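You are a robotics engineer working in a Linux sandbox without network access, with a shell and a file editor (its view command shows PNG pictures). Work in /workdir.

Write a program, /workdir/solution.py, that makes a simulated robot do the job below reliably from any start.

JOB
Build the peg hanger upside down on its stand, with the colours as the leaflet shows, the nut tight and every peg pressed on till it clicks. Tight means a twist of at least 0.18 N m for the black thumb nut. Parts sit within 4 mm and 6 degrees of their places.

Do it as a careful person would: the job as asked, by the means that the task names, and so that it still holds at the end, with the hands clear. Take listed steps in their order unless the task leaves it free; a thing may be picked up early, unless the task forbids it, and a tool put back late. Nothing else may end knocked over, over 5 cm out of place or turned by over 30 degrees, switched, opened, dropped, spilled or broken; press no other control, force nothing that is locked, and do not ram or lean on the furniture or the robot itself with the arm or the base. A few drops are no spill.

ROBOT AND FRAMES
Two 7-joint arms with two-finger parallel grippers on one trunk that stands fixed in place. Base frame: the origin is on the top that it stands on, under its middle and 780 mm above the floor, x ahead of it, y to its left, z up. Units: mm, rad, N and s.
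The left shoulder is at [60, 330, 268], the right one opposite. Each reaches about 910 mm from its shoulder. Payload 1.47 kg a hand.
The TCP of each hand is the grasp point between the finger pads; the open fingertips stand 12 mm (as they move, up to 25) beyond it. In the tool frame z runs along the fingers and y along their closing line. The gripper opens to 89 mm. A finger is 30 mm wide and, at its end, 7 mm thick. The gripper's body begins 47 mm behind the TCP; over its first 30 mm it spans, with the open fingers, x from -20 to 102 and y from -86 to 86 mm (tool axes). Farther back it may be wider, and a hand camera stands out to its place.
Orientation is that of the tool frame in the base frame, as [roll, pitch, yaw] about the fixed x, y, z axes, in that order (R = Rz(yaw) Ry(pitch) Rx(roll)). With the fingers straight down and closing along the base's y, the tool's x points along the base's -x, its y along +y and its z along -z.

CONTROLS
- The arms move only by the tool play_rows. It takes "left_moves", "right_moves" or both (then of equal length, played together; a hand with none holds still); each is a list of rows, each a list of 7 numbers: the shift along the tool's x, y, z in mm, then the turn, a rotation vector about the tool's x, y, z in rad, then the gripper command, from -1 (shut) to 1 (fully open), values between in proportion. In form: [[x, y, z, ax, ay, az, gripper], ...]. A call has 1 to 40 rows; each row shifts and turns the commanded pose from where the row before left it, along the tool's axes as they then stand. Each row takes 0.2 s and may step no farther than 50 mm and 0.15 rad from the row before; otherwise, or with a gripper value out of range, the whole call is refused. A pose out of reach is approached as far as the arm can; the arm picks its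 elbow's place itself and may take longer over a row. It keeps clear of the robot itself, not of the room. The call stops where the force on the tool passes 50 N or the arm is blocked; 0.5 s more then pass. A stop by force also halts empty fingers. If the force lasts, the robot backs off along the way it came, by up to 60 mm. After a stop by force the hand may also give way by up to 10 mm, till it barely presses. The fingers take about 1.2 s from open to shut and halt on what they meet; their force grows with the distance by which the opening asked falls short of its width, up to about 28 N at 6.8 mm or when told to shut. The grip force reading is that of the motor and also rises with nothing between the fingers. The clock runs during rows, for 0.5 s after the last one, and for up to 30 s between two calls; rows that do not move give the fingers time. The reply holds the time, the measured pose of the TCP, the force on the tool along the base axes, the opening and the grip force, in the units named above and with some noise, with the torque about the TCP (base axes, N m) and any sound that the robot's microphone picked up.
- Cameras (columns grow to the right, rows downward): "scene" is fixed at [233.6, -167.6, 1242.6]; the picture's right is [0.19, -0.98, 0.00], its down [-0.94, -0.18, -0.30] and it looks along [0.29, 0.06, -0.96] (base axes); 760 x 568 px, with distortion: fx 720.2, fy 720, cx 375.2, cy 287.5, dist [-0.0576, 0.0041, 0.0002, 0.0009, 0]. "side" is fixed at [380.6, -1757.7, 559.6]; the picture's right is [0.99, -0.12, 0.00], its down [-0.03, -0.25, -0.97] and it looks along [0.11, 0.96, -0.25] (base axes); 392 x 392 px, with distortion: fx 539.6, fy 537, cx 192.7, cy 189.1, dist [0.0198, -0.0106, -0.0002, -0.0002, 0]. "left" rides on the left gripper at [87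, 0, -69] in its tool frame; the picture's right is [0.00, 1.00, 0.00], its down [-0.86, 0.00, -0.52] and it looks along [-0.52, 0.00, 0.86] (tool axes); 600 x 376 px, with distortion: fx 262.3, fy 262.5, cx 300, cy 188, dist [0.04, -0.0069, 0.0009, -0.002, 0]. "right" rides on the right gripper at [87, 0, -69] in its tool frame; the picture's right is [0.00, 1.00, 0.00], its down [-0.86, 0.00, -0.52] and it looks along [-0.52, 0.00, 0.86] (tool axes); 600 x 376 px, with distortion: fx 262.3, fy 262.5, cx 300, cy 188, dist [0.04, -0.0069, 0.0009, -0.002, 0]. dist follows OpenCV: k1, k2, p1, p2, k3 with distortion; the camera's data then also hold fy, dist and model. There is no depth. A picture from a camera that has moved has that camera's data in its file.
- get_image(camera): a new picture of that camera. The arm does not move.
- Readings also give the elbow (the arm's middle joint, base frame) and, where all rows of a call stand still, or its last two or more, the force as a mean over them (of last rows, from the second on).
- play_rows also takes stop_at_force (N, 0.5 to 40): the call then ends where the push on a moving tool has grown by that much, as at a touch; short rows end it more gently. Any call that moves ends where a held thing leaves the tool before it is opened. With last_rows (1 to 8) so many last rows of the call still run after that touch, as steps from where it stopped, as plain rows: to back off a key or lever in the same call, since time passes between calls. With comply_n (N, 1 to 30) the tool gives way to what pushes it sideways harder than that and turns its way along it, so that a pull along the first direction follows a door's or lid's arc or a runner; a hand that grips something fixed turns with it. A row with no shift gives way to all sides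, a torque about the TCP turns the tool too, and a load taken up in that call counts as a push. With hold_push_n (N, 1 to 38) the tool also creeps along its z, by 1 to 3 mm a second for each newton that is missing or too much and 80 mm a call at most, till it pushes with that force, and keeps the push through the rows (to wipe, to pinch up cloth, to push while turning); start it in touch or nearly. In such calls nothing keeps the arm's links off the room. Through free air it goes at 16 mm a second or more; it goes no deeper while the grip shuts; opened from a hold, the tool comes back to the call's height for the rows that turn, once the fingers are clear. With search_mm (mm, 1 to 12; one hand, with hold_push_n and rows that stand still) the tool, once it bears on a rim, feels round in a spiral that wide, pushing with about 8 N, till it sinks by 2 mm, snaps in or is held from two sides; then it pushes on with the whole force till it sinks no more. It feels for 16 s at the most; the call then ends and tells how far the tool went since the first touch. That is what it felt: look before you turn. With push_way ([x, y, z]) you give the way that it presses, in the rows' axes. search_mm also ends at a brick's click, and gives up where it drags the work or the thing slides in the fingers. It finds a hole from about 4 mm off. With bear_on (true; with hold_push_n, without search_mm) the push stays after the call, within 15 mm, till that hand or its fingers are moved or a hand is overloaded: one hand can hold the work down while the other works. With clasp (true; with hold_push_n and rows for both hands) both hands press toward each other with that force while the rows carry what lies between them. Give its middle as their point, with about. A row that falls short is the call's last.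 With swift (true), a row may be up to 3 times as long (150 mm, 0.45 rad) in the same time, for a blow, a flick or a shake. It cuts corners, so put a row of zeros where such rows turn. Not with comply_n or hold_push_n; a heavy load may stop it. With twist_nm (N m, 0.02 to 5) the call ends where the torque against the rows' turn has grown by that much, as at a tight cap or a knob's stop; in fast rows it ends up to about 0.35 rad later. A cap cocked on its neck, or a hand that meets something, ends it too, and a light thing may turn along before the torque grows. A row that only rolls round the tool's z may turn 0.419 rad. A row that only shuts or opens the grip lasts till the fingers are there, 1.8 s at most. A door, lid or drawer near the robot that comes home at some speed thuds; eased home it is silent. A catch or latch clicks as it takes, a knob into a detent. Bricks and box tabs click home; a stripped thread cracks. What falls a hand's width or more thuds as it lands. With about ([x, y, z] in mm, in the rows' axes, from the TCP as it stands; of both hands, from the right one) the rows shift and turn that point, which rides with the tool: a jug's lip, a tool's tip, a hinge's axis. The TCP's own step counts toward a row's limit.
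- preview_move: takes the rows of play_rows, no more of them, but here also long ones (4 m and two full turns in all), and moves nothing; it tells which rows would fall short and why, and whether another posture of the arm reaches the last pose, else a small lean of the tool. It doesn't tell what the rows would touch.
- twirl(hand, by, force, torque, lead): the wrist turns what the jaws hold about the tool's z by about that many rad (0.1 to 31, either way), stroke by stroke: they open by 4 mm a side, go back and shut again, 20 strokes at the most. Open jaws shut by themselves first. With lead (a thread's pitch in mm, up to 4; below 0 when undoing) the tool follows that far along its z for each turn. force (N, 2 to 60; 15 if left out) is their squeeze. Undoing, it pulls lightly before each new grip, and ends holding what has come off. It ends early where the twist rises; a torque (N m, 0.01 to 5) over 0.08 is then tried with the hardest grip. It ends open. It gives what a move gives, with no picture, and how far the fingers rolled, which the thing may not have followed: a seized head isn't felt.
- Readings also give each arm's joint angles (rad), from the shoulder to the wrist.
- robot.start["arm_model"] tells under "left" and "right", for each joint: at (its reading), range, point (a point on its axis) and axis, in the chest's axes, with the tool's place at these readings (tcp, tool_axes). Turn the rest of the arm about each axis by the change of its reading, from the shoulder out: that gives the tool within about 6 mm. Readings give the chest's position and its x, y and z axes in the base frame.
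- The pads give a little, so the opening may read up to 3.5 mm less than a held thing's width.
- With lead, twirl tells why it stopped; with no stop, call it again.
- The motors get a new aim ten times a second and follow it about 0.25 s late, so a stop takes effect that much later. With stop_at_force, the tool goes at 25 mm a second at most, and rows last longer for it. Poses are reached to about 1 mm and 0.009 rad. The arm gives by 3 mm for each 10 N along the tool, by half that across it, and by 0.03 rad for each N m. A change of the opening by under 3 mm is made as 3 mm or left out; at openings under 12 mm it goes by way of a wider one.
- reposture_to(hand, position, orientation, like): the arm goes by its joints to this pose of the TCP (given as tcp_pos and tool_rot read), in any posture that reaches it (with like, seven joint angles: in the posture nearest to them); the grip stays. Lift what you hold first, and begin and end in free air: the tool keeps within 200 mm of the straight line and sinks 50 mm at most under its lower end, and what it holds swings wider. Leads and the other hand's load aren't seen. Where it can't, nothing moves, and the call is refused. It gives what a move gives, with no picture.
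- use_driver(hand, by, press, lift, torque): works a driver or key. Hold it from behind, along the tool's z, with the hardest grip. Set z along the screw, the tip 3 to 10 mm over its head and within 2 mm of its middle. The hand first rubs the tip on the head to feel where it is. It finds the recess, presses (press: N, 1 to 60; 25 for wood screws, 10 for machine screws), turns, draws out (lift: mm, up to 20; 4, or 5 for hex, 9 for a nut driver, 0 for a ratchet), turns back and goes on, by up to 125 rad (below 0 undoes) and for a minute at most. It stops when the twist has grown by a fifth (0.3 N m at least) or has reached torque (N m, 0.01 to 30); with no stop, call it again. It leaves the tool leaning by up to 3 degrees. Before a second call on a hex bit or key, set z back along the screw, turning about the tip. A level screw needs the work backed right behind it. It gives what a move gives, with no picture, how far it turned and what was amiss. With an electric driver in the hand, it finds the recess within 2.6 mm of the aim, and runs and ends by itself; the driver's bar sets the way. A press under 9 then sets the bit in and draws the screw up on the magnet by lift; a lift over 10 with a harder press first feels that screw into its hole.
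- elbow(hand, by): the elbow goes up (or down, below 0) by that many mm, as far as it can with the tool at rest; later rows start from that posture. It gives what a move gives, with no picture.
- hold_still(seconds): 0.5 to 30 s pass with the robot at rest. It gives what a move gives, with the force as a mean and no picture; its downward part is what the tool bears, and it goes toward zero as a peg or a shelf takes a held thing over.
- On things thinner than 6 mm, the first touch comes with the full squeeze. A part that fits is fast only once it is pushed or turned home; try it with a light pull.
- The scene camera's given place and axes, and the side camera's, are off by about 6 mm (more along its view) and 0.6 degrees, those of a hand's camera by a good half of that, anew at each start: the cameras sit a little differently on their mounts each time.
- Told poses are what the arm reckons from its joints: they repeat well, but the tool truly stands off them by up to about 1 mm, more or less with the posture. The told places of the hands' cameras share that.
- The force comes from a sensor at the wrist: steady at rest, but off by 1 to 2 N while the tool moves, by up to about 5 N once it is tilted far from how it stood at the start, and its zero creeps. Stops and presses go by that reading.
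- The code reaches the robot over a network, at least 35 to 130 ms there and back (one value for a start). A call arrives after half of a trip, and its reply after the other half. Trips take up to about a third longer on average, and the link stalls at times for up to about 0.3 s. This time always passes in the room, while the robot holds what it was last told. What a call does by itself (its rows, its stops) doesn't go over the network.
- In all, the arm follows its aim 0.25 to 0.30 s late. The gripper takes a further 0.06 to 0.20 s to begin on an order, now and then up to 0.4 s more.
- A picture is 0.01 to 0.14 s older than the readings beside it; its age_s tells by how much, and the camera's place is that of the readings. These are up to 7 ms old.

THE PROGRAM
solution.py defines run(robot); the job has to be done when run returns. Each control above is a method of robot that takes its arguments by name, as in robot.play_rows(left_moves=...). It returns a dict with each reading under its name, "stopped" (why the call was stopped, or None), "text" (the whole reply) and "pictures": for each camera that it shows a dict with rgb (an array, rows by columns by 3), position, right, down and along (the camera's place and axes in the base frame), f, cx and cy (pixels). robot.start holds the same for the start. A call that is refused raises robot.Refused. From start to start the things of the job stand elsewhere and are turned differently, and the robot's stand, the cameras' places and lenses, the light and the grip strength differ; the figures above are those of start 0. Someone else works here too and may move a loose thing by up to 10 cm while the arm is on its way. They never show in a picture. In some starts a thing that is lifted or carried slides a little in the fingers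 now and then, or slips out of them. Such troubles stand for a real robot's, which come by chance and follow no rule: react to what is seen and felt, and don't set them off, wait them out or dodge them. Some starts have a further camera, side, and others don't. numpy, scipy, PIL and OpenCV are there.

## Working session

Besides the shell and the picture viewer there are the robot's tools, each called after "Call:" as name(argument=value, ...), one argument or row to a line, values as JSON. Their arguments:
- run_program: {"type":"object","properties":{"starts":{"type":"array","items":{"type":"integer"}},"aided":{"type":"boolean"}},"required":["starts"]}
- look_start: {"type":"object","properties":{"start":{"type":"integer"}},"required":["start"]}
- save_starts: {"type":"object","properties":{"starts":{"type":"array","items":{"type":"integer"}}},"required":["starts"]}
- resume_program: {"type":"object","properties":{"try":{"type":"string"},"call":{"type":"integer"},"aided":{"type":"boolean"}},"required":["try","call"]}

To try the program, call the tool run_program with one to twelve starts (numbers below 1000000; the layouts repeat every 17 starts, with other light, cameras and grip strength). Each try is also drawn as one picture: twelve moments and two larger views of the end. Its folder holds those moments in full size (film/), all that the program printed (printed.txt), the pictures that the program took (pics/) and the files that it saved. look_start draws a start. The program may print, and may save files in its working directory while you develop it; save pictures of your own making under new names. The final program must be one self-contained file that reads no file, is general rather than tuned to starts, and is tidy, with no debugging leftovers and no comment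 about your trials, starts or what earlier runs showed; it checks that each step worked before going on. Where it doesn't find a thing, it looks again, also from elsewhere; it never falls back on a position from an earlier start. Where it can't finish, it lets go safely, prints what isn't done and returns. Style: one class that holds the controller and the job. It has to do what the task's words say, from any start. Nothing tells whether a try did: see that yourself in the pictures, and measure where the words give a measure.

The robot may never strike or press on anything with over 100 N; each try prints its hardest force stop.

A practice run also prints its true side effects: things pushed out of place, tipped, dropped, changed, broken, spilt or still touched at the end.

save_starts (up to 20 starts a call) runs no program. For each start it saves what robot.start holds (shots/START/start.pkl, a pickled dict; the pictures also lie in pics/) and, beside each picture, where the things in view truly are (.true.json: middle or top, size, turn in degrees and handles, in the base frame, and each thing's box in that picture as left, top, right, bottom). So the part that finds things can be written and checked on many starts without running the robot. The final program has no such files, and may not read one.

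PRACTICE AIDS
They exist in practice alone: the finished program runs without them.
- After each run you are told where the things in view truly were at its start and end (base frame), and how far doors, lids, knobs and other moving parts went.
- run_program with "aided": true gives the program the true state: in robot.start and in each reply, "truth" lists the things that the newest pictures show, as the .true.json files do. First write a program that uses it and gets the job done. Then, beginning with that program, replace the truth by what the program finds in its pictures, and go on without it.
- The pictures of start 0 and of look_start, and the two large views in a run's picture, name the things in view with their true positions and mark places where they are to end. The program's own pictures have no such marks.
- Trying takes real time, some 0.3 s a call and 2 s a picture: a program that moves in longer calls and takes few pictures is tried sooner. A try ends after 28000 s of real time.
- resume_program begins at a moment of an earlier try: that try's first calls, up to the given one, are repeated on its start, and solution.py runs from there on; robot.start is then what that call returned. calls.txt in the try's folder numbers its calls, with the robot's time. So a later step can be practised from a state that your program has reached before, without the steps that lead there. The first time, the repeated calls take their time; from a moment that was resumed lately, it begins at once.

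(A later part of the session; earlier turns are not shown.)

```bash
cd /workdir; sed -n 1270,1721p solution.py
```

```text
    def pegs_on(self, part):
        return [peg for peg in self.built if peg.seat.on is part]

    def built_parts(self, name):
        return [part for part in self.built if part.name == name]

    def unbuilt(self, name):
        return self.needed[name] - len(self.built_parts(name))

    def missing(self, name):
        return self.unbuilt(name) - sum(part.name == name for part in self.loose)

    def close_on(self, part, grasp):
        """Come down and shut the fingers on a part; where that fails, rise again."""
        tool = part.pose @ inverse(grasp.grip)
        if self.creep(backed(tool, HOVER - 10)) and self.creep(backed(tool, 18)) and self.creep(tool, 3):
            self.set_opening(0)
            if abs(self.width - grasp.width) < 4:
                error = inverse(self.tool) @ tool
                part.grip, part.width = frame(error[:3, 3] * (1, 0, 1), turn_of(error) * Y) @ grasp.grip, self.width
                self.held = part
                return True
            self.set_opening(grasp.opening)
        self.failed_poses.append(tool)
        self.play([backed(tool, HOVER)], 15)
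        return False

    def hover(self, part, grasp):
        tool, self.opening = part.pose @ inverse(grasp.grip), grasp.opening
        if self.travel(backed(tool, HOVER)):
            return True
        self.failed_poses.append(tool)
        return False

    def pick(self, part, seats=()):
        """Look at the part from close by, grip it and lift it; False if it has moved or the grip failed."""
        for hand in self.hands_for(part.pose):
            self.use(hand)
            grasp = self.plan(part, seats) or (seats and self.plan(part))
            if grasp:
                break
        else:
            self.slide_out(part)
            return False
        if not self.hover(part, grasp):
            return False
        view, obstacles = self.take_view(), self.obstacles(but=part)
        seen = self.examine(part.name, part.pose, [view], obstacles)
        if seen is None:
            self.failed_poses.append(part.pose @ inverse(grasp.grip))
            self.mirages.append((part.name, part.pose))
            self.loose = without(self.loose, part)
            self.find_and_confirm(part.name, [view], part.pose)
            return False
        if propped(part.pose) or propped(seen.pose):
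            seen = self.examine(part.name, part.pose, [view, *part.views[-3:]], obstacles) or seen
        moved, part.pose, part.views = self.misfit(part.name, part.pose, seen.pose), seen.pose, seen.views
        if moved > 6 or self.grasp_strain(part, grasp, obstacles) == np.inf:
            return False
        if self.close_on(part, grasp):
            if self.grip_confirmed():
                self.loose = without(self.loose, part)
                return self.lift()
            self.release()
        view = self.take_view()
        for name in self.needed:
            self.find(name, [view], part.pose)
        return False

    def grip_confirmed(self):
        """Note how the part looks in the fingers. In doubt, an arm's bar is gripped anew: it may have moved endwise."""
        fit = self.fit_in_hand(self.take_view(), self.held.grip, 2, (8, 5, 3, 2))
        self.held.seen_grip = fit.pose
        self.doubt = self.held.name == 'arm' and self.width > 8 and fit.support < 0.72 and not self.doubt
        return not self.doubt

    def lift(self):
        """Raise the gripped part and draw back with it; False if it is lost."""
        if self.play([backed(self.aim, 0, 12)], 4):
            self.step_out(HOVER - 12)
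        if self.still_holding() and (self.flipped or norm(self.wrist_of(self.aim)[:2]) < 180):
            self.ease_arm()
        if self.still_holding():
            self.unwind()
        return self.still_holding()

    def slide_out(self, part):
        """Set shut fingertips on a part that open fingers cannot get at, and draw it to where there is room."""
        self.loose = without(self.loose, part)
        for hand in self.hands_for(part.pose):
            self.use(hand)
            slide = self.plan_slide(part)
            if slide:
                self.opening = 0
                if self.travel(backed(slide.tool, HOVER, 10)) and self.creep(backed(slide.tool, 0, 10)):
                    self.creep(backed(slide.tool, 0, -10), 2, 3)
                    self.creep(shifted(self.tool, slide.shift - Z), 5, 15)
                self.play([backed(self.tool, 0, 10), backed(self.tool, HOVER, 10)], 15)
                return

    def fetch(self, name, seats=()):
        """Get a part of that name into the hand, first of all one that the growing hanger would shut in."""
        for _ in range(18):
            if self.missing(name) > 0:
                self.hunt(name, self.tool)
            parts = [part for part in self.loose if part.name == name]
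            if not parts:
                raise RuntimeError(f'no {name} part is to be seen')
            astray = [part for part in parts if name in PEG_COLOURS and apart(part.pose, self.hub) < 195
                      or part.pose[2, 3] > self.stand[2, 3] - 20]
            if self.pick(min(astray or parts, key=self.grasp_cost), seats):
                return
        raise RuntimeError(f'the {name} part could not be picked up')

    def lower(self, place, entry):
        """Bring the held part down on a place; how high over it the part comes to bear.

        Each of the short legs before the entry makes up for the error that the last one left.
        """
        goal = place @ inverse(self.held.grip)
        if all(self.creep(backed(goal, 0, entry + rise), step, force)
               for rise, step, force in ((14, 5, 5), (8, 3, 4), (4.5, 2, 4), (1.5, 1.5, 4))):
            self.creep(backed(goal, 0, -6), 1.0, 3)
        return self.tool[2, 3] - goal[2, 3]

    def feel_in(self):
        """Bear on the rim that the held part has met and feel round for the way in; how far it sank."""
        start = self.aim = self.tool
        self.call('play_rows', **self.moves(rows_through([start] * 4, self.opening)), hold_push_n=8, search_mm=4,
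                  push_way=(-start[2, :3]).tolist())
        self.aim = self.tool
        return start[2, 3] - self.tool[2, 3]

    def release(self):
        """Let the held part go and draw back to where the camera sees it."""
        part, self.held = self.held, None
        part.pose, part.views = self.tool @ part.grip, []
        self.set_opening(part.width + 12)
        self.aim = self.tool
        self.play([backed(self.aim, 0, 20)], 5)
        self.play([backed(self.aim, HOVER - 10)], 20)
        return part

    def put_aside(self):
        """Set the held part down where there is room to grip it anew."""
        part = self.held

        def regrip_cost(seat):
            laid = SimpleNamespace(name=part.name, pose=self.place_of(seat))
            return np.inf if lies(laid.pose) and self.grasp_cost(laid) > 110 else 0

        seat, _ = self.best_seat(part, self.spare_seats(part), self.obstacles(), regrip_cost, self.seat_reach_cost)
        if seat is None:
            raise RuntimeError(f'there is no room to set the {part.name} part down')
        if self.travel(backed(self.place_of(seat) @ inverse(part.grip), 0, HOVER)):
            self.measure_grip(self.take_view())
            self.lower(self.place_of(seat), 0)
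        if self.still_holding() and part.name == 'arm' and lies(part.pose):
            self.let_fall_flat()
        elif self.held:
            self.loose.append(self.release())

    def let_fall_flat(self):
        """Draw the fingers out from under an arm that stands heeled on its edge."""
        self.held, self.aim = None, self.tool
        self.set_opening(self.width + 6)
        self.play([backed(self.aim, 20, 2)], 3)
        self.play([backed(self.aim, 20, 40)], 15)

    def insert(self, seats):
        """Bring the held part onto the seat that suits its grip best; that seat, or None."""
        part, entry = self.held, PARTS[self.held.name].entry
        for nudge in NUDGES:
            seat, _ = self.best_seat(part, seats, self.obstacles(), self.seat_reach_cost)
            if seat is None:
                break
            lookout = backed(self.place_of(seat) @ inverse(part.grip), LOOKOUT, entry + 10)
            near = any(nudge) and apart(self.aim, lookout) < 110 and norm(turn_of(inverse(self.aim) @ lookout)) < 0.8
            if not (self.play([lookout], 20) if near else self.travel(lookout)):
                seats = without(seats, seat)
            elif self.still_holding():
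                view = self.take_view()
                if not self.measure_grip(view):
                    break
                self.measure_seat(seat, view)
                self.heard = ''
                height = self.lower(self.place_of(seat) @ frame((*nudge, 0)), entry)
                for _ in range(2):
                    if self.still_holding() and SEATED < height < entry + 2 and not self.clicked:
                        height -= self.feel_in()
                if self.still_holding() and (-5 < height < SEATED or self.clicked):
                    return seat
                if height > entry + 12:
                    self.failed_poses.append(self.tool_on(seat, part))
                    seats = without(seats, seat)
                self.play([backed(self.aim, 0, max(entry + 10 - height, 5))], 4)
            if not self.still_holding():
                break
        return None

    def press(self):
        """Push down harder and harder till the peg clicks, giving way to the sideways load."""
        start, unloaded, pushed = self.tool, self.force, np.zeros(3)
        load = np.zeros(3)
        while not self.clicked and load[2] < PRESS_LIMIT and start[2, 3] - self.tool[2, 3] < 6:
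            shift = np.append(load[:2] / 2, -3.5)
            self.push(shift)
            pushed += shift
            load = self.force - unloaded
        self.push(-pushed)
        self.aim = self.tool
        return self.clicked

    def push(self, shift):
        rows = rows_through([self.aim] + [shifted(self.aim, shift)] * 3, self.opening, 6)
        self.call('play_rows', **self.moves(rows))

    def press_from_above(self, peg):
        """Press on the top of a peg with shut fingers, where the grip on its sides has not made it click."""
        top = carry(peg.pose, (PARTS[peg.name].height + fingertip(0)) * Z)
        tool, self.opening = shifted(pointing_down(self.bearing(peg.pose)), top), 0
        if self.travel(backed(tool, 25)):
            self.creep(backed(tool, -6), 2, 3)
            self.press()
            self.play([backed(self.aim, 25)], 10)
        return self.clicked

    def skew(self, pose):
        """How far an arm points off its aim. Tightening turns the hub to the end of its play, but not the arms."""
        off_diagonal = wrap(heading(pose[:, 0]) - heading(self.stand[:, 0]) - QUARTER / 2, QUARTER)
        return off_diagonal if self.tight else off_diagonal + HUB_PLAY

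    def swing(self, pivot, angle):
        """Turn what the hand holds about an upright axis."""
        self.creep(frame(pivot) @ spin(angle) @ frame(-pivot) @ self.tool, 1, 10)

    def aim_arm(self):
        """Swing the loose arm in the hand about its pin."""
        pose = self.tool @ self.held.grip
        self.swing(carry(pose, ARM_HOLE * X), -self.skew(pose))

    def inspect(self):
        """Look at the hanger from two sides, in doubt from four, measure it anew and note what sits on its seat."""
        views = []
        for places in (HANGER_VIEWS[:2], HANGER_VIEWS[2:]):
            views += self.views_over(self.facing(self.stand), places)
            if self.tight:
                self.measure_hanger(views)
            else:
                self.measure_hub(views)
            for part in self.built:
                part.seated = self.sits(part, views)
            if all(part.seated for part in self.built):
                return
        if self.built_parts('disc') and not any(arm.seated for arm in self.built_parts('arm')):
            raise RuntimeError('the hanger has left its place on the stand')

    def mount(self, name):
        """Fetch a part, put it on a free seat and see that it sits there. A nut has to be gripped level."""
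        for _ in range(8):
            seats = self.free_seats(name)
            self.fetch(name, seats)
            seat = None if name == 'nut' and propped(self.held.pose) else self.insert(seats)
            if seat is None:
                if self.held:
                    self.put_aside()
                continue
            if name == 'arm':
                self.aim_arm()
            clicked = name in PEG_COLOURS and self.press()
            part = self.release()
            part.seat, part.seated, part.fast = seat, False, clicked or name not in PEG_COLOURS
            self.built.append(part)
            self.inspect()
            strays = [other for other in (self.built if name == 'arm' else [part]) if not (other.seated or clicked)]
            if not strays:
                part.fast = part.fast or self.press_from_above(part)
                return
            for other in strays:
                self.built = without(self.built, other)
                self.loose.append(other)
        raise RuntimeError(f'the {name} part does not go onto its seat')

    # The job

    def survey(self):
        """Find the stand and the parts, and read the pegs' colours off the leaflet."""
        self.use(self.right)
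        for overhead in (True, False, True):
            for guess in self.guess_stands(self.take_view(overhead))[:2]:
                self.stand = self.hub = guess
                self.wood, self.hand.mount_error = {}, np.eye(4)
                views = self.views_over(self.board, BOARD_VIEWS) + self.views_over(self.facing(guess), STAND_VIEWS)
                colours = self.calibrate(views) and self.find_leaflet(views) and self.read_leaflet(views)
                if colours:
                    self.needed.update(zip(colours, (1, 4, 4)))
                    for name in self.needed:
                        self.find(name, views)
                    self.pins = [carry(part.pose, PEG_PIN) for part in self.loose if part.name in PEG_COLOURS]
                    return
        raise RuntimeError('the stand and the leaflet are not to be seen')

    def match_hands(self):
        """Calibrate the left hand's camera too, and make that hand find the stand where the right one does."""
        self.use(self.left)
        stand, hub = self.stand, self.hub
        for _ in range(2):
            confirmed = self.calibrate(self.views_over(self.facing(stand), STAND_VIEWS))
            seen, self.stand, self.hub = self.stand, stand, hub
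            if confirmed:
                self.hand.offset = stand @ inverse(seen)
                self.aim = self.hand.offset @ self.aim
                self.use(self.right)
                return
        raise RuntimeError('the left hand does not see the stand')

    def clear_round_stand(self):
        """Move the parts aside that the hand could not reach well once the arms are on."""
        arms = self.blocks_of(SimpleNamespace(name='arm', pose=self.hub @ offset) for offset in ARM_SEATS)

        def hemmed_in(part):
            return part.name not in PEG_COLOURS and self.grasp_cost(part, arms) >= max(45, self.grasp_cost(part) + 10)

        for _ in range(12):
            for name in self.needed:
                if self.missing(name) > 0:
                    self.hunt(name, self.board @ frame(BOARD_X[0] * X))
            part = min(filter(hemmed_in, self.loose), key=self.grasp_cost, default=None)
            if part is None:
                break
            if self.pick(part):
                self.put_aside()

    def bears_twist(self):
        """Grip the nut and turn it on slowly; True if it stands the proof torque."""
        self.set_opening(0)
        self.call('play_rows', **self.moves([[0, 0, 0, 0, 0, 0.004, -1]] * 40), twist_nm=PROOF_TORQUE)
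        self.aim = self.tool
        return 'torque grew' in (self.reading['stopped'] or '')

    def tighten(self):
        """Run the nut down the thread, gripping it anew about its measured axis each time."""
        nut, = self.built_parts('nut')
        for _ in range(9):
            tool = shifted(pointing_down(self.bearing(nut.pose)), nut.pose[:3, 3] + (fingertip(28) + 4) * Z)
            self.opening = 42
            if not (self.travel(backed(tool, HOVER)) and
                    self.measure_built(nut, [self.take_view()], (1.5, 1.5, 1, 0, 0, 0))):
                continue
            tool[:3, 3] = nut.pose[:3, 3] + (fingertip(28) + 4) * Z
            if self.creep(backed(tool, 25)) and self.creep(backed(tool, 10), 3) and self.creep(tool, 2):
                self.call('twirl', hand=self.hand.name, by=13, lead=THREAD_PITCH, torque=NUT_TORQUE)
                self.aim, self.opening = self.tool, self.width
                travel = nut.pose[2, 3] - self.hub[2, 3] - NUT_HEIGHT
                sunk = min(self.reading['fingers rolled'] * THREAD_PITCH / (2 * np.pi), travel)
                nut.pose = shifted(nut.pose, -sunk * Z)
                self.tight = 'torque asked for' in self.reading['text'] and travel - sunk < 2.5 and self.bears_twist()
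                self.set_opening(42)
            self.play([backed(self.aim, HOVER)], 15)
            if self.tight:
                self.hub = shifted(self.stand @ spin(QUARTER / 2 - HUB_PLAY), (self.hub - self.stand)[:3, 3])
                nut.seat.offset = frame(NUT_HEIGHT * Z, -QUARTER / 2 * Z)
                nut.pose = self.place_of(nut.seat)
                self.inspect()
                return
        raise RuntimeError('the nut does not come tight')

    def straighten(self):
        """Swing the arms, the worst first, till they all point where they should; False if that fails.

        A clamped arm takes the hanger along. Where it is out of line with the others, it is led by its outer
        peg to the end of the hub's play, where it lines up with the hub, and from there back to the middle.
        """
        for _ in range(10):
            skews = [self.skew(arm.pose) for arm in self.built_parts('arm')]
            skew, arm = max(zip(skews, self.built_parts('arm')), key=lambda pair: abs(pair[0]))
            if abs(skew) < SKEW_LIMIT:
                return True
            handle = [arm, *self.pegs_on(arm)][-1]
            grasp = self.plan(handle)
            if grasp and self.hover(handle, grasp) and self.close_on(handle, grasp):
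                if not self.tight:
                    self.aim_arm()
                elif np.ptp(skews) < 1.7 * SKEW_LIMIT:
                    self.swing(self.hub[:3, 3], -(max(skews) + min(skews)) / 2 - np.sign(skew) * BACKLASH)
                else:
                    for angle in (-skew - np.sign(skew) * HUB_PLAY, np.sign(skew) * HUB_PLAY):
                        self.swing(self.hub[:3, 3], angle)
                    arm.pose = self.place_of(arm.seat)
                self.release()
            self.inspect()
        return False

    def free_seats(self, name):
        """The seats for the next part of that name; a peg is best turned as the leaflet draws it."""
        def seats(on, offset, turns, cost=0):
            return [SimpleNamespace(on=on, offset=offset @ spin(turn * DEGREE), cost=cost) for turn in turns]

        if name == 'arm':
            free = [offset for offset in ARM_SEATS if all(apart(offset, arm.seat.offset) > 1 for arm in self.built)]
            return seats(None, free[0], (0,))
        if name not in PEG_COLOURS:
            return seats(None, frame({'disc': DISC_HEIGHT, 'nut': THREAD_START}[name] * Z), range(0, 360, 15))
        ring = [colour for colour in self.needed if colour in PEG_COLOURS].index(name)
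        stud = frame((ARM_STUDS[ring - 1], 0, PARTS['arm'].height) if ring else (STEM_HEIGHT - NUT_HEIGHT) * Z)
        return [seat for on in self.built_parts('arm' if ring else 'nut')
                if all(peg.name != name for peg in self.pegs_on(on))
                for seat in seats(on, stud, (0, 180)) + seats(on, stud, (45, 90, 135, 225, 270, 315), 50)]

    def build(self):
        """The leaflet's steps: the arms, the disc, the nut, then the pegs from the middle outward."""
        if self.leaflet is None:
            self.survey()
            self.match_hands()
        for name in self.needed:
            while self.unbuilt(name):
                if name == 'arm':
                    self.clear_round_stand()
                self.mount(name)
            if name == 'nut' and not self.tight:
                self.straighten()
                self.tighten()
        self.straight = self.straighten()

    def withdraw(self):
        """Set down what the hand still holds and take the hand well clear."""
        if self.still_holding():
            try:
                self.put_aside()
            except RuntimeError:
                self.lower(self.rested(self.held.name, self.tool @ self.held.grip, self.tool[:3, 3]), 0)
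                self.release()
        self.park()

    def not_done(self):
        items = [f'{self.unbuilt(name)} x {name} not mounted' for name in self.needed if self.unbuilt(name)]
        items += [f'{part.name} part not seen on its seat' for part in self.built if not part.seated]
        items += [f'{part.name} peg not clicked on' for part in self.built if not part.fast]
        return items + ['nut not tight'] * (not self.tight) + ['arms not lined up'] * (not self.straight)

    def run(self):
        for step in (self.build, self.withdraw):
            try:
                step()
            except Exception as trouble:
                print(f'Stopped: {trouble}.')
        print(f'Not done: {", ".join(self.not_done())}.' if self.not_done() else 'The peg hanger is built.')


def run(robot):
    PegHangerBuilder(robot).run()
```

Call:
run_program(
  starts=[1024,1025,1026,1027,1028,1029,1030,1031,1032,1033,1034,1035],
  aided=false,
)

```text
start 1024: the program ran to its end; ended at 1424 s after 629 calls; force stops 0; side effects: none; picture: runs/044_start1024/film.png
truly, at the start (base frame, mm): grey hanger arm middle [256.0, -149.0, 19.0], turned 45.0 degrees; grey hanger arm middle [315.0, -254.0, 19.0], turned -7.0 degrees; grey hanger arm middle [553.0, -187.0, 19.0], turned -160.0 degrees; grey hanger arm middle [447.0, -113.0, 19.0], turned -70.0 degrees; green clamp disc middle [367.0, -359.0, 13.0], turned -60.0 degrees; black thumb nut middle [481.0, -251.0, 16.0], turned 151.0 degrees; yellow swivel peg middle [689.0, 32.0, 39.0], turned 45.0 degrees; yellow swivel peg middle [732.0, 74.0, 39.0], turned 44.0 degrees; yellow swivel peg middle [774.0, 117.0, 39.0], turned 45.0 degrees; yellow swivel peg middle [640.0, 82.0, 39.0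], turned 45.0 degrees; blue swivel peg middle [682.0, 124.0, 39.0], turned 45.0 degrees; blue swivel peg middle [725.0, 166.0, 39.0], turned 44.0 degrees; blue swivel peg middle [590.0, 132.0, 39.0], turned 45.0 degrees; blue swivel peg middle [633.0, 174.0, 39.0], turned 45.0 degrees; red swivel peg middle [676.0, 216.0, 39.0], turned 45.0 degrees; spray nozzle middle [404.0, 641.0, 199.0], turned to 90.0 degrees (shut 0.0, open 90.0)
truly, at the end (base frame, mm): grey hanger arm middle [570.0, -39.0, 99.0], turned 0.0 degrees; grey hanger arm middle [490.0, -119.0, 99.0], turned -90.0 degrees; grey hanger arm middle [490.0, 41.0, 99.0], turned 90.0 degrees; grey hanger arm middle [410.0, -38.0, 99.0], turned 180.0 degrees; green clamp disc middle [489.0, -39.0, 105.0], turned -1.0 degrees; black thumb nut middle [489.0, -39.0, 115.0], turned 179.0 degrees; yellow swivel peg middle [415.0, -38.0, 131.0], turned -1.0 degrees; yellow swivel peg middle [490.0, -114.0, 131.0], turned -90.0 degrees; yellow swivel peg middle [565.0, -39.0, 131.0], turned 2.0 degrees; yellow swivel peg middle [490.0, 36.0, 131.0], turned 90.0 degrees; blue swivel peg middle [490.0, -172.0, 131.0], turned -90.0 degrees; blue swivel peg middle [623.0, -39.0, 131.0], turned 1.0 degrees; blue swivel peg middle [357.0, -38.0, 131.0], turned 179.0 degrees; blue swivel peg middle [490.0, 94.0, 131.0], turned 91.0 degrees; red swivel peg middle [489.0, -39.0, 154.0], turned 44.0 degrees; spray head middle [418.0, 593.0, 111.0], turned -73.0 degrees
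truly, parts that move: spray nozzle turns from 0 (shut) to 90 (open) degrees: 90 at the start, 90 to 90 on the way, 90 at the end
The peg hanger is built.

start 1025: the program ran to its end; ended at 1276 s after 554 calls; force stops 0; side effects: none; picture: runs/044_start1025/film.png
truly, at the start (base frame, mm): grey hanger arm middle [256.0, -149.0, 19.0], turned 45.0 degrees; grey hanger arm middle [555.0, -156.0, 19.0], turned 19.0 degrees; grey hanger arm middle [262.0, -240.0, 19.0], turned -127.0 degrees; grey hanger arm middle [379.0, -215.0, 19.0], turned -158.0 degrees; green clamp disc middle [380.0, -392.0, 13.0], turned -82.0 degrees; black thumb nut middle [344.0, -115.0, 16.0], turned 28.0 degrees; yellow swivel peg middle [689.0, 32.0, 39.0], turned 45.0 degrees; yellow swivel peg middle [732.0, 74.0, 39.0], turned 44.0 degrees; yellow swivel peg middle [774.0, 117.0, 39.0], turned 45.0 degrees; yellow swivel peg middle [640.0, 82.0, 39.0], turned 45.0 degrees; blue swivel peg middle [682.0, 124.0, 39.0], turned 45.0 degrees; blue swivel peg middle [725.0, 166.0, 39.0], turned 44.0 degrees; blue swivel peg middle [590.0, 132.0, 39.0], turned 45.0 degrees; blue swivel peg middle [633.0, 174.0, 39.0], turned 45.0 degrees; red swivel peg middle [676.0, 216.0, 39.0], turned 45.0 degrees; leaflet middle [334.0, 100.0, 138.0], turned 47.0 degrees
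truly, at the end (base frame, mm): grey hanger arm middle [571.0, -38.0, 99.0], turned 0.0 degrees; grey hanger arm middle [490.0, -117.0, 99.0], turned -90.0 degrees; grey hanger arm middle [410.0, -37.0, 99.0], turned -180.0 degrees; grey hanger arm middle [491.0, 43.0, 99.0], turned 89.0 degrees; green clamp disc middle [490.0, -37.0, 105.0], turned 84.0 degrees; black thumb nut middle [490.0, -37.0, 115.0], turned 67.0 degrees; yellow swivel peg middle [415.0, -37.0, 131.0], turned 0.0 degrees; yellow swivel peg middle [490.0, -112.0, 131.0], turned -90.0 degrees; yellow swivel peg middle [566.0, -38.0, 131.0], turned 1.0 degrees; yellow swivel peg middle [491.0, 38.0, 131.0], turned 89.0 degrees; blue swivel peg middle [492.0, 96.0, 131.0], turned 90.0 degrees; blue swivel peg middle [624.0, -38.0, 131.0], turned 1.0 degrees; blue swivel peg middle [490.0, -170.0, 131.0], turned 90.0 degrees; blue swivel peg middle [357.0, -38.0, 131.0], turned 180.0 degrees; red swivel peg middle [490.0, -37.0, 154.0], turned 45.0 degrees; spray head middle [418.0, 593.0, 111.0], turned -73.0 degrees
The peg hanger is built.

start 1026: the program ran to its end; ended at 1503 s after 671 calls; force stops 0; side effects: none; picture: runs/044_start1026/film.png
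truly, at the start (base frame, mm): grey hanger arm middle [256.0, -293.0, 19.0], turned 36.0 degrees; grey hanger arm middle [376.0, -312.0, 19.0], turned 42.0 degrees; grey hanger arm middle [501.0, -236.0, 19.0], turned 168.0 degrees; grey hanger arm middle [396.0, -211.0, 19.0], turned -137.0 degrees; green clamp disc middle [390.0, -394.0, 13.0], turned -33.0 degrees; black thumb nut middle [416.0, -53.0, 16.0], turned 170.0 degrees; yellow swivel peg middle [689.0, 32.0, 39.0], turned 45.0 degrees; yellow swivel peg middle [732.0, 74.0, 39.0], turned 44.0 degrees; yellow swivel peg middle [774.0, 116.0, 39.0], turned 45.0 degrees; yellow swivel peg middle [640.0, 82.0, 39.0], turned 45.0 degrees; blue swivel peg middle [682.0, 124.0, 39.0], turned 45.0 degrees; blue swivel peg middle [725.0, 166.0, 39.0], turned 44.0 degrees; blue swivel peg middle [590.0, 132.0, 39.0], turned 45.0 degrees; blue swivel peg middle [633.0, 174.0, 39.0], turned 45.0 degrees; red swivel peg middle [676.0, 216.0, 39.0], turned 45.0 degrees; leaflet middle [335.0, 97.0, 138.0], turned 45.0 degrees
truly, at the end (base frame, mm): grey hanger arm middle [571.0, -41.0, 99.0], turned 0.0 degrees; grey hanger arm middle [491.0, -120.0, 99.0], turned -91.0 degrees; grey hanger arm middle [492.0, 40.0, 99.0], turned 89.0 degrees; grey hanger arm middle [411.0, -40.0, 99.0], turned -179.0 degrees; green clamp disc middle [491.0, -40.0, 105.0], turned -5.0 degrees; black thumb nut middle [491.0, -40.0, 115.0], turned -154.0 degrees; yellow swivel peg middle [416.0, -40.0, 131.0], turned 0.0 degrees; yellow swivel peg middle [491.0, -115.0, 131.0], turned -91.0 degrees; yellow swivel peg middle [566.0, -41.0, 131.0], turned 0.0 degrees; yellow swivel peg middle [492.0, 35.0, 131.0], turned 90.0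 degrees; blue swivel peg middle [492.0, 93.0, 131.0], turned 90.0 degrees; blue swivel peg middle [624.0, -41.0, 131.0], turned 0.0 degrees; blue swivel peg middle [358.0, -41.0, 131.0], turned -179.0 degrees; blue swivel peg middle [490.0, -173.0, 131.0], turned 90.0 degrees; red swivel peg middle [491.0, -40.0, 154.0], turned 44.0 degrees; spray head middle [418.0, 593.0, 111.0], turned -73.0 degrees
The peg hanger is built.

start 1027: the program ran to its end; ended at 1474 s after 649 calls; force stops 0; side effects: none; picture: runs/044_start1027/film.png
truly, at the start (base frame, mm): grey hanger arm middle [256.0, -149.0, 19.0], turned 45.0 degrees; grey hanger arm middle [266.0, -348.0, 17.0], turned 147.0 degrees; grey hanger arm middle [435.0, -147.0, 19.0], turned -68.0 degrees; grey hanger arm middle [441.0, -286.0, 19.0], turned -59.0 degrees; green clamp disc middle [286.0, -243.0, 13.0], turned 93.0 degrees; black thumb nut middle [362.0, -198.0, 16.0], turned 145.0 degrees; yellow swivel peg middle [689.0, 32.0, 39.0], turned 45.0 degrees; yellow swivel peg middle [732.0, 74.0, 39.0], turned 45.0 degrees; yellow swivel peg middle [774.0, 117.0, 39.0], turned 45.0 degrees; yellow swivel peg middle [640.0, 82.0, 39.0], turned 45.0 degrees; blue swivel peg middle [682.0, 124.0, 39.0], turned 45.0 degrees; blue swivel peg middle [725.0, 166.0, 39.0], turned 44.0 degrees; blue swivel peg middle [590.0, 132.0, 39.0], turned 45.0 degrees; blue swivel peg middle [633.0, 174.0, 39.0], turned 45.0 degrees; red swivel peg middle [676.0, 216.0, 39.0], turned 45.0 degrees; spray nozzle middle [404.0, 641.0, 199.0], turned to 90.0 degrees (shut 0.0, open 90.0)
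truly, at the end (base frame, mm): grey hanger arm middle [570.0, -38.0, 99.0], turned 0.0 degrees; grey hanger arm middle [490.0, -117.0, 99.0], turned -90.0 degrees; grey hanger arm middle [411.0, -36.0, 99.0], turned 179.0 degrees; grey hanger arm middle [492.0, 42.0, 99.0], turned 89.0 degrees; green clamp disc middle [491.0, -37.0, 105.0], turned 155.0 degrees; black thumb nut middle [491.0, -37.0, 115.0], turned -14.0 degrees; yellow swivel peg middle [416.0, -37.0, 131.0], turned -2.0 degrees; yellow swivel peg middle [491.0, -112.0, 131.0], turned -91.0 degrees; yellow swivel peg middle [565.0, -38.0, 131.0], turned 0.0 degrees; yellow swivel peg middle [492.0, 37.0, 131.0], turned 90.0 degrees; blue swivel peg middle [492.0, 95.0, 131.0], turned 91.0 degrees; blue swivel peg middle [623.0, -38.0, 131.0], turned 0.0 degrees; blue swivel peg middle [358.0, -36.0, 131.0], turned 178.0 degrees; blue swivel peg middle [490.0, -170.0, 131.0], turned 89.0 degrees; red swivel peg middle [491.0, -37.0, 154.0], turned 44.0 degrees; folded brown cloth middle [741.0, 638.0, 119.0], its own corners [[757.0, 464.0, 117.0], [760.0, 471.0, 119.0], [757.0, 474.0, 121.0], [750.0, 476.0, 122.0]], 27% lying open
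truly, parts that move: spray nozzle turns from 0 (shut) to 90 (open) degrees: 90 at the start, 90 to 90 on the way, 90 at the end
The peg hanger is built.

start 1028: the program ran to its end; ended at 1249 s after 550 calls; force stops 0; side effects: none; picture: runs/044_start1028/film.png
truly, at the start (base frame, mm): grey hanger arm middle [242.0, -230.0, 19.0], turned -146.0 degrees; grey hanger arm middle [331.0, -377.0, 19.0], turned 123.0 degrees; grey hanger arm middle [411.0, -144.0, 19.0], turned -26.0 degrees; grey hanger arm middle [362.0, -255.0, 19.0], turned 45.0 degrees; green clamp disc middle [433.0, -328.0, 13.0], turned -90.0 degrees; black thumb nut middle [490.0, -210.0, 16.0], turned -79.0 degrees; yellow swivel peg middle [689.0, 32.0, 39.0], turned 45.0 degrees; yellow swivel peg middle [732.0, 74.0, 39.0], turned 45.0 degrees; yellow swivel peg middle [774.0, 117.0, 39.0], turned 45.0 degrees; yellow swivel peg middle [640.0, 82.0, 39.0], turned 45.0 degrees; blue swivel peg middle [682.0, 124.0, 39.0], turned 45.0 degrees; blue swivel peg middle [725.0, 166.0, 39.0], turned 44.0 degrees; blue swivel peg middle [590.0, 132.0, 39.0], turned 45.0 degrees; blue swivel peg middle [633.0, 174.0, 39.0], turned 45.0 degrees; red swivel peg middle [676.0, 216.0, 39.0], turned 45.0 degrees; leaflet middle [334.0, 100.0, 138.0], turned 48.0 degrees
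truly, at the end (base frame, mm): grey hanger arm middle [490.0, -118.0, 99.0], turned -90.0 degrees; grey hanger arm middle [410.0, -37.0, 99.0], turned -179.0 degrees; grey hanger arm middle [491.0, 42.0, 99.0], turned 89.0 degrees; grey hanger arm middle [570.0, -37.0, 99.0], turned 0.0 degrees; green clamp disc middle [490.0, -37.0, 105.0], turned 122.0 degrees; black thumb nut middle [490.0, -37.0, 115.0], turned -45.0 degrees; yellow swivel peg middle [415.0, -37.0, 131.0], turned 1.0 degrees; yellow swivel peg middle [490.0, -113.0, 131.0], turned -91.0 degrees; yellow swivel peg middle [565.0, -37.0, 131.0], turned 0.0 degrees; yellow swivel peg middle [491.0, 37.0, 131.0], turned 89.0 degrees; blue swivel peg middle [357.0, -38.0, 131.0], turned 180.0 degrees; blue swivel peg middle [623.0, -37.0, 131.0], turned 0.0 degrees; blue swivel peg middle [490.0, -171.0, 131.0], turned 89.0 degrees; blue swivel peg middle [492.0, 95.0, 131.0], turned 90.0 degrees; red swivel peg middle [490.0, -37.0, 154.0], turned 44.0 degrees
The peg hanger is built.

start 1029: the program ran to its end; ended at 1234 s after 578 calls; force stops 0; side effects: none; picture: runs/044_start1029/film.png
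truly, at the start (base frame, mm): grey hanger arm middle [410.0, -307.0, 19.0], turned 88.0 degrees; grey hanger arm middle [403.0, -131.0, 19.0], turned -63.0 degrees; grey hanger arm middle [247.0, -303.0, 19.0], turned -62.0 degrees; grey hanger arm middle [546.0, -200.0, 19.0], turned -156.0 degrees; green clamp disc middle [327.0, -204.0, 13.0], turned -30.0 degrees; black thumb nut middle [265.0, -245.0, 16.0], turned -135.0 degrees; yellow swivel peg middle [689.0, 32.0, 39.0], turned 45.0 degrees; yellow swivel peg middle [732.0, 74.0, 39.0], turned 44.0 degrees; yellow swivel peg middle [774.0, 117.0, 39.0], turned 45.0 degrees; yellow swivel peg middle [640.0, 82.0, 39.0], turned 45.0 degrees; blue swivel peg middle [682.0, 124.0, 39.0], turned 45.0 degrees; blue swivel peg middle [725.0, 166.0, 39.0], turned 44.0 degrees; blue swivel peg middle [590.0, 132.0, 39.0], turned 45.0 degrees; blue swivel peg middle [633.0, 174.0, 39.0], turned 45.0 degrees; red swivel peg middle [676.0, 216.0, 39.0], turned 45.0 degrees; spray nozzle middle [404.0, 641.0, 199.0], turned to 90.0 degrees (shut 0.0, open 90.0)
truly, at the end (base frame, mm): grey hanger arm middle [411.0, -36.0, 99.0], turned 180.0 degrees; grey hanger arm middle [491.0, -117.0, 99.0], turned -90.0 degrees; grey hanger arm middle [571.0, -36.0, 99.0], turned 0.0 degrees; grey hanger arm middle [491.0, 44.0, 99.0], turned 90.0 degrees; green clamp disc middle [490.0, -36.0, 105.0], turned 29.0 degrees; black thumb nut middle [491.0, -37.0, 115.0], turned 6.0 degrees; yellow swivel peg middle [416.0, -37.0, 131.0], turned 0.0 degrees; yellow swivel peg middle [491.0, -112.0, 131.0], turned -90.0 degrees; yellow swivel peg middle [566.0, -36.0, 131.0], turned 1.0 degrees; yellow swivel peg middle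 [491.0, 38.0, 131.0], turned 89.0 degrees; blue swivel peg middle [358.0, -36.0, 131.0], turned 179.0 degrees; blue swivel peg middle [624.0, -36.0, 131.0], turned 1.0 degrees; blue swivel peg middle [491.0, 96.0, 131.0], turned 91.0 degrees; blue swivel peg middle [491.0, -170.0, 131.0], turned 90.0 degrees; red swivel peg middle [491.0, -37.0, 154.0], turned 45.0 degrees; folded brown cloth middle [741.0, 638.0, 119.0], its own corners [[757.0, 464.0, 117.0], [760.0, 471.0, 119.0], [757.0, 474.0, 121.0], [750.0, 476.0, 122.0]], 27% lying open
truly, parts that move: spray nozzle turns from 0 (shut) to 90 (open) degrees: 90 at the start, 90 to 90 on the way, 90 at the end
The yellow part slipped out of the fingers.
The peg hanger is built.

start 1030: the program ran to its end; ended at 1309 s after 600 calls; force stops 0; side effects: none; picture: runs/044_start1030/film.png
truly, at the start (base frame, mm): grey hanger arm middle [256.0, -149.0, 19.0], turned 45.0 degrees; grey hanger arm middle [351.0, -120.0, 19.0], turned 30.0 degrees; grey hanger arm middle [325.0, -390.0, 19.0], turned -96.0 degrees; grey hanger arm middle [404.0, -240.0, 19.0], turned -18.0 degrees; green clamp disc middle [550.0, -118.0, 13.0], turned 122.0 degrees; black thumb nut middle [274.0, -223.0, 16.0], turned 170.0 degrees; yellow swivel peg middle [689.0, 32.0, 39.0], turned 45.0 degrees; yellow swivel peg middle [732.0, 74.0, 39.0], turned 44.0 degrees; yellow swivel peg middle [774.0, 117.0, 39.0], turned 45.0 degrees; yellow swivel peg middle [640.0, 82.0, 39.0], turned 45.0 degrees; blue swivel peg middle [682.0, 124.0, 39.0], turned 45.0 degrees; blue swivel peg middle [725.0, 166.0, 39.0], turned 44.0 degrees; blue swivel peg middle [590.0, 132.0, 39.0], turned 45.0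 degrees; blue swivel peg middle [633.0, 174.0, 39.0], turned 45.0 degrees; red swivel peg middle [676.0, 216.0, 39.0], turned 45.0 degrees; leaflet middle [334.0, 100.0, 138.0], turned 47.0 degrees
truly, at the end (base frame, mm): grey hanger arm middle [570.0, -37.0, 99.0], turned 1.0 degrees; grey hanger arm middle [491.0, -117.0, 99.0], turned -90.0 degrees; grey hanger arm middle [410.0, -37.0, 99.0], turned 179.0 degrees; grey hanger arm middle [489.0, 42.0, 99.0], turned 91.0 degrees; green clamp disc middle [490.0, -37.0, 105.0], turned -70.0 degrees; black thumb nut middle [490.0, -38.0, 115.0], turned -81.0 degrees; yellow swivel peg middle [415.0, -37.0, 131.0], turned -1.0 degrees; yellow swivel peg middle [491.0, -112.0, 131.0], turned -90.0 degrees; yellow swivel peg middle [565.0, -37.0, 131.0], turned 1.0 degrees; yellow swivel peg middle [489.0, 37.0, 131.0], turned 91.0 degrees; blue swivel peg middle [491.0, -170.0, 131.0], turned -90.0 degrees; blue swivel peg middle [623.0, -36.0, 131.0], turned 1.0 degrees; blue swivel peg middle [357.0, -36.0, 131.0], turned 179.0 degrees; blue swivel peg middle [488.0, 95.0, 131.0], turned 91.0 degrees; red swivel peg middle [490.0, -38.0, 154.0], turned 45.0 degrees; spray head middle [418.0, 593.0, 111.0], turned -73.0 degrees
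The peg hanger is built.

start 1031: the program ran to its end; ended at 1374 s after 632 calls; force stops 0; side effects: none; picture: runs/044_start1031/film.png
truly, at the start (base frame, mm): grey hanger arm middle [256.0, -149.0, 19.0], turned 44.0 degrees; grey hanger arm middle [394.0, -117.0, 19.0], turned -66.0 degrees; grey hanger arm middle [277.0, -240.0, 19.0], turned 31.0 degrees; grey hanger arm middle [361.0, -255.0, 19.0], turned 45.0 degrees; green clamp disc middle [428.0, -349.0, 13.0], turned 97.0 degrees; black thumb nut middle [463.0, -214.0, 16.0], turned -116.0 degrees; yellow swivel peg middle [689.0, 32.0, 39.0], turned 45.0 degrees; yellow swivel peg middle [732.0, 74.0, 39.0], turned 44.0 degrees; yellow swivel peg middle [774.0, 117.0, 39.0], turned 45.0 degrees; yellow swivel peg middle [640.0, 82.0, 39.0], turned 45.0 degrees; blue swivel peg middle [682.0, 124.0, 39.0], turned 45.0 degrees; blue swivel peg middle [725.0, 166.0, 39.0], turned 44.0 degrees; blue swivel peg middle [590.0, 132.0, 39.0], turned 45.0 degrees; blue swivel peg middle [633.0, 174.0, 39.0], turned 45.0 degrees; red swivel peg middle [676.0, 216.0, 39.0], turned 45.0 degrees; leaflet middle [334.0, 101.0, 138.0], turned 48.0 degrees
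truly, at the end (base frame, mm): grey hanger arm middle [570.0, -37.0, 99.0], turned 0.0 degrees; grey hanger arm middle [491.0, 43.0, 99.0], turned 90.0 degrees; grey hanger arm middle [491.0, -118.0, 99.0], turned -90.0 degrees; grey hanger arm middle [411.0, -38.0, 99.0], turned -180.0 degrees; green clamp disc middle [491.0, -37.0, 105.0], turned 25.0 degrees; black thumb nut middle [490.0, -37.0, 115.0], turned 7.0 degrees; yellow swivel peg middle [416.0, -38.0, 131.0], turned -1.0 degrees; yellow swivel peg middle [491.0, -113.0, 131.0], turned -90.0 degrees; yellow swivel peg middle [565.0, -37.0, 131.0], turned 2.0 degrees; yellow swivel peg middle [491.0, 38.0, 131.0], turned 90.0 degrees; blue swivel peg middle [358.0, -38.0, 131.0], turned 180.0 degrees; blue swivel peg middle [623.0, -37.0, 131.0], turned 1.0 degrees; blue swivel peg middle [492.0, -171.0, 131.0], turned 90.0 degrees; blue swivel peg middle [491.0, 96.0, 131.0], turned 91.0 degrees; red swivel peg middle [490.0, -37.0, 154.0], turned 45.0 degrees; spray head middle [418.0, 593.0, 111.0], turned -73.0 degrees
The peg hanger is built.

start 1032: the program ran to its end; ended at 1313 s after 611 calls; force stops 0; side effects: none; picture: runs/044_start1032/film.png
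truly, at the start (base frame, mm): grey hanger arm middle [445.0, -113.0, 19.0], turned 164.0 degrees; grey hanger arm middle [291.0, -184.0, 19.0], turned 45.0 degrees; grey hanger arm middle [326.0, -220.0, 19.0], turned 45.0 degrees; grey hanger arm middle [299.0, -325.0, 19.0], turned -152.0 degrees; green clamp disc middle [367.0, -374.0, 13.0], turned -12.0 degrees; black thumb nut middle [524.0, -198.0, 16.0], turned -67.0 degrees; yellow swivel peg middle [689.0, 32.0, 39.0], turned 45.0 degrees; yellow swivel peg middle [732.0, 74.0, 39.0], turned 44.0 degrees; yellow swivel peg middle [774.0, 117.0, 39.0], turned 45.0 degrees; yellow swivel peg middle [640.0, 82.0, 39.0], turned 45.0 degrees; blue swivel peg middle [682.0, 124.0, 39.0], turned 45.0 degrees; blue swivel peg middle [725.0, 166.0, 39.0], turned 44.0 degrees; blue swivel peg middle [590.0, 132.0, 39.0], turned 45.0 degrees; blue swivel peg middle [633.0, 174.0, 39.0], turned 45.0 degrees; red swivel peg middle [676.0, 216.0, 39.0], turned 45.0 degrees; spray nozzle middle [404.0, 641.0, 199.0], turned to 90.0 degrees (shut 0.0, open 90.0)
truly, at the end (base frame, mm): grey hanger arm middle [571.0, -37.0, 99.0], turned 0.0 degrees; grey hanger arm middle [492.0, -117.0, 99.0], turned -90.0 degrees; grey hanger arm middle [410.0, -38.0, 99.0], turned 180.0 degrees; grey hanger arm middle [491.0, 43.0, 99.0], turned 90.0 degrees; green clamp disc middle [491.0, -37.0, 105.0], turned -160.0 degrees; black thumb nut middle [491.0, -37.0, 115.0], turned -41.0 degrees; yellow swivel peg middle [416.0, -38.0, 131.0], turned 0.0 degrees; yellow swivel peg middle [492.0, -112.0, 131.0], turned -89.0 degrees; yellow swivel peg middle [566.0, -37.0, 131.0], turned 1.0 degrees; yellow swivel peg middle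 [491.0, 38.0, 131.0], turned 90.0 degrees; blue swivel peg middle [358.0, -38.0, 131.0], turned 179.0 degrees; blue swivel peg middle [624.0, -37.0, 131.0], turned 1.0 degrees; blue swivel peg middle [492.0, -170.0, 131.0], turned 91.0 degrees; blue swivel peg middle [490.0, 96.0, 131.0], turned 91.0 degrees; red swivel peg middle [491.0, -37.0, 154.0], turned 45.0 degrees; spray head middle [418.0, 593.0, 111.0], turned -73.0 degrees
truly, parts that move: spray nozzle turns from 0 (shut) to 90 (open) degrees: 90 at the start, 90 to 90 on the way, 90 at the end
The blue part slipped out of the fingers.
The peg hanger is built.

start 1033: the program ran to its end; ended at 1623 s after 735 calls; force stops 0; side effects: none; picture: runs/044_start1033/film.png
truly, at the start (base frame, mm): grey hanger arm middle [463.0, -214.0, 19.0], turned -57.0 degrees; grey hanger arm middle [378.0, -105.0, 19.0], turned -131.0 degrees; grey hanger arm middle [326.0, -220.0, 19.0], turned 45.0 degrees; grey hanger arm middle [324.0, -366.0, 19.0], turned -58.0 degrees; green clamp disc middle [556.0, -127.0, 13.0], turned 144.0 degrees; black thumb nut middle [562.0, -232.0, 12.0], turned -178.0 degrees; yellow swivel peg middle [689.0, 32.0, 39.0], turned 45.0 degrees; yellow swivel peg middle [732.0, 74.0, 39.0], turned 44.0 degrees; yellow swivel peg middle [774.0, 117.0, 39.0], turned 45.0 degrees; yellow swivel peg middle [640.0, 82.0, 39.0], turned 45.0 degrees; blue swivel peg middle [682.0, 124.0, 39.0], turned 45.0 degrees; blue swivel peg middle [725.0, 166.0, 39.0], turned 44.0 degrees; blue swivel peg middle [590.0, 132.0, 39.0], turned 45.0 degrees; blue swivel peg middle [633.0, 174.0, 39.0], turned 45.0 degrees; red swivel peg middle [676.0, 216.0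, 39.0], turned 45.0 degrees; spray nozzle middle [404.0, 641.0, 199.0], turned to 90.0 degrees (shut 0.0, open 90.0)
truly, at the end (base frame, mm): grey hanger arm middle [410.0, -36.0, 99.0], turned 179.0 degrees; grey hanger arm middle [570.0, -37.0, 99.0], turned 0.0 degrees; grey hanger arm middle [489.0, -117.0, 99.0], turned -91.0 degrees; grey hanger arm middle [491.0, 43.0, 99.0], turned 89.0 degrees; green clamp disc middle [490.0, -37.0, 105.0], turned -51.0 degrees; black thumb nut middle [490.0, -37.0, 115.0], turned -146.0 degrees; yellow swivel peg middle [415.0, -36.0, 131.0], turned -2.0 degrees; yellow swivel peg middle [489.0, -112.0, 131.0], turned -92.0 degrees; yellow swivel peg middle [565.0, -37.0, 131.0], turned 2.0 degrees; yellow swivel peg middle [491.0, 38.0, 131.0], turned 90.0 degrees; blue swivel peg middle [488.0, -170.0, 131.0], turned -92.0 degrees; blue swivel peg middle [623.0, -37.0, 131.0], turned 1.0 degrees; blue swivel peg middle [357.0, -35.0, 131.0], turned 178.0 degrees; blue swivel peg middle [492.0, 96.0, 131.0], turned 91.0 degrees; red swivel peg middle [490.0, -37.0, 154.0], turned 44.0 degrees; folded brown cloth middle [741.0, 638.0, 119.0], its own corners [[757.0, 464.0, 117.0], [760.0, 471.0, 119.0], [757.0, 474.0, 121.0], [750.0, 476.0, 122.0]], 27% lying open
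truly, parts that move: spray nozzle turns from 0 (shut) to 90 (open) degrees: 90 at the start, 90 to 90 on the way, 90 at the end
The peg hanger is built.

start 1034: the program ran to its end; ended at 1433 s after 657 calls; force stops 0; side effects: none; picture: runs/044_start1034/film.png
truly, at the start (base frame, mm): grey hanger arm middle [256.0, -149.0, 19.0], turned 45.0 degrees; grey hanger arm middle [381.0, -102.0, 19.0], turned -131.0 degrees; grey hanger arm middle [259.0, -322.0, 19.0], turned -66.0 degrees; grey hanger arm middle [419.0, -191.0, 19.0], turned -122.0 degrees; green clamp disc middle [287.0, -235.0, 13.0], turned -167.0 degrees; black thumb nut middle [490.0, -206.0, 16.0], turned 146.0 degrees; yellow swivel peg middle [689.0, 32.0, 39.0], turned 45.0 degrees; yellow swivel peg middle [732.0, 74.0, 39.0], turned 44.0 degrees; yellow swivel peg middle [774.0, 117.0, 39.0], turned 45.0 degrees; yellow swivel peg middle [640.0, 82.0, 39.0], turned 45.0 degrees; blue swivel peg middle [682.0, 124.0, 39.0], turned 45.0 degrees; blue swivel peg middle [725.0, 166.0, 39.0], turned 44.0 degrees; blue swivel peg middle [590.0, 132.0, 39.0], turned 45.0 degrees; blue swivel peg middle [633.0, 174.0, 39.0], turned 45.0 degrees; red swivel peg middle [676.0, 216.0, 39.0], turned 45.0 degrees; spray nozzle middle [404.0, 641.0, 199.0], turned to 90.0 degrees (shut 0.0, open 90.0)
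truly, at the end (base frame, mm): grey hanger arm middle [569.0, -38.0, 99.0], turned 0.0 degrees; grey hanger arm middle [490.0, -118.0, 99.0], turned -90.0 degrees; grey hanger arm middle [410.0, -38.0, 99.0], turned -180.0 degrees; grey hanger arm middle [490.0, 42.0, 99.0], turned 90.0 degrees; green clamp disc middle [490.0, -37.0, 105.0], turned -1.0 degrees; black thumb nut middle [490.0, -38.0, 115.0], turned -179.0 degrees; yellow swivel peg middle [415.0, -38.0, 131.0], turned 0.0 degrees; yellow swivel peg middle [490.0, -113.0, 131.0], turned -91.0 degrees; yellow swivel peg middle [564.0, -38.0, 131.0], turned 2.0 degrees; yellow swivel peg middle [490.0, 37.0, 131.0], turned 90.0 degrees; blue swivel peg middle [490.0, 95.0, 131.0], turned 90.0 degrees; blue swivel peg middle [622.0, -38.0, 131.0], turned 1.0 degrees; blue swivel peg middle [489.0, -171.0, 131.0], turned 89.0 degrees; blue swivel peg middle [357.0, -38.0, 131.0], turned 179.0 degrees; red swivel peg middle [490.0, -38.0, 154.0], turned 44.0 degrees; spray head middle [418.0, 593.0, 111.0], turned -73.0 degrees
truly, parts that move: spray nozzle turns from 0 (shut) to 90 (open) degrees: 90 at the start, 90 to 90 on the way, 90 at the end
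The peg hanger is built.

start 1035: the program ran to its end; ended at 1934 s after 860 calls; force stops 0; side effects: none; picture: runs/044_start1035/film.png
truly, at the start (base frame, mm): grey hanger arm middle [256.0, -149.0, 19.0], turned 45.0 degrees; grey hanger arm middle [280.0, -227.0, 19.0], turned -132.0 degrees; grey hanger arm middle [417.0, -101.0, 19.0], turned 160.0 degrees; grey hanger arm middle [320.0, -281.0, 19.0], turned -133.0 degrees; green clamp disc middle [592.0, -176.0, 13.0], turned 88.0 degrees; black thumb nut middle [497.0, -244.0, 16.0], turned 62.0 degrees; yellow swivel peg middle [689.0, 32.0, 39.0], turned 45.0 degrees; yellow swivel peg middle [732.0, 74.0, 39.0], turned 45.0 degrees; yellow swivel peg middle [774.0, 117.0, 39.0], turned 45.0 degrees; yellow swivel peg middle [640.0, 82.0, 39.0], turned 45.0 degrees; blue swivel peg middle [682.0, 124.0, 39.0], turned 45.0 degrees; blue swivel peg middle [725.0, 166.0, 39.0], turned 44.0 degrees; blue swivel peg middle [590.0, 132.0, 39.0], turned 45.0 degrees; blue swivel peg middle [633.0, 174.0, 39.0], turned 45.0 degrees; red swivel peg middle [676.0, 216.0, 39.0], turned 45.0 degrees; leaflet middle [334.0, 100.0, 138.0], turned 48.0 degrees
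truly, at the end (base frame, mm): grey hanger arm middle [570.0, -36.0, 99.0], turned 0.0 degrees; grey hanger arm middle [410.0, -37.0, 99.0], turned 180.0 degrees; grey hanger arm middle [491.0, 42.0, 99.0], turned 89.0 degrees; grey hanger arm middle [491.0, -118.0, 99.0], turned -90.0 degrees; green clamp disc middle [490.0, -37.0, 105.0], turned -76.0 degrees; black thumb nut middle [491.0, -37.0, 115.0], turned 90.0 degrees; yellow swivel peg middle [415.0, -37.0, 131.0], turned 1.0 degrees; yellow swivel peg middle [491.0, -113.0, 131.0], turned -89.0 degrees; yellow swivel peg middle [565.0, -36.0, 131.0], turned 2.0 degrees; yellow swivel peg middle [491.0, 37.0, 131.0], turned 90.0 degrees; blue swivel peg middle [357.0, -37.0, 131.0], turned 179.0 degrees; blue swivel peg middle [623.0, -36.0, 131.0], turned 1.0 degrees; blue swivel peg middle [491.0, -171.0, 131.0], turned 91.0 degrees; blue swivel peg middle [491.0, 95.0, 131.0], turned 91.0 degrees; red swivel peg middle [491.0, -37.0, 154.0], turned 43.0 degrees; spray head middle [418.0, 593.0, 111.0], turned -73.0 degrees
The arm part slipped out of the fingers.
The peg hanger is built.
```

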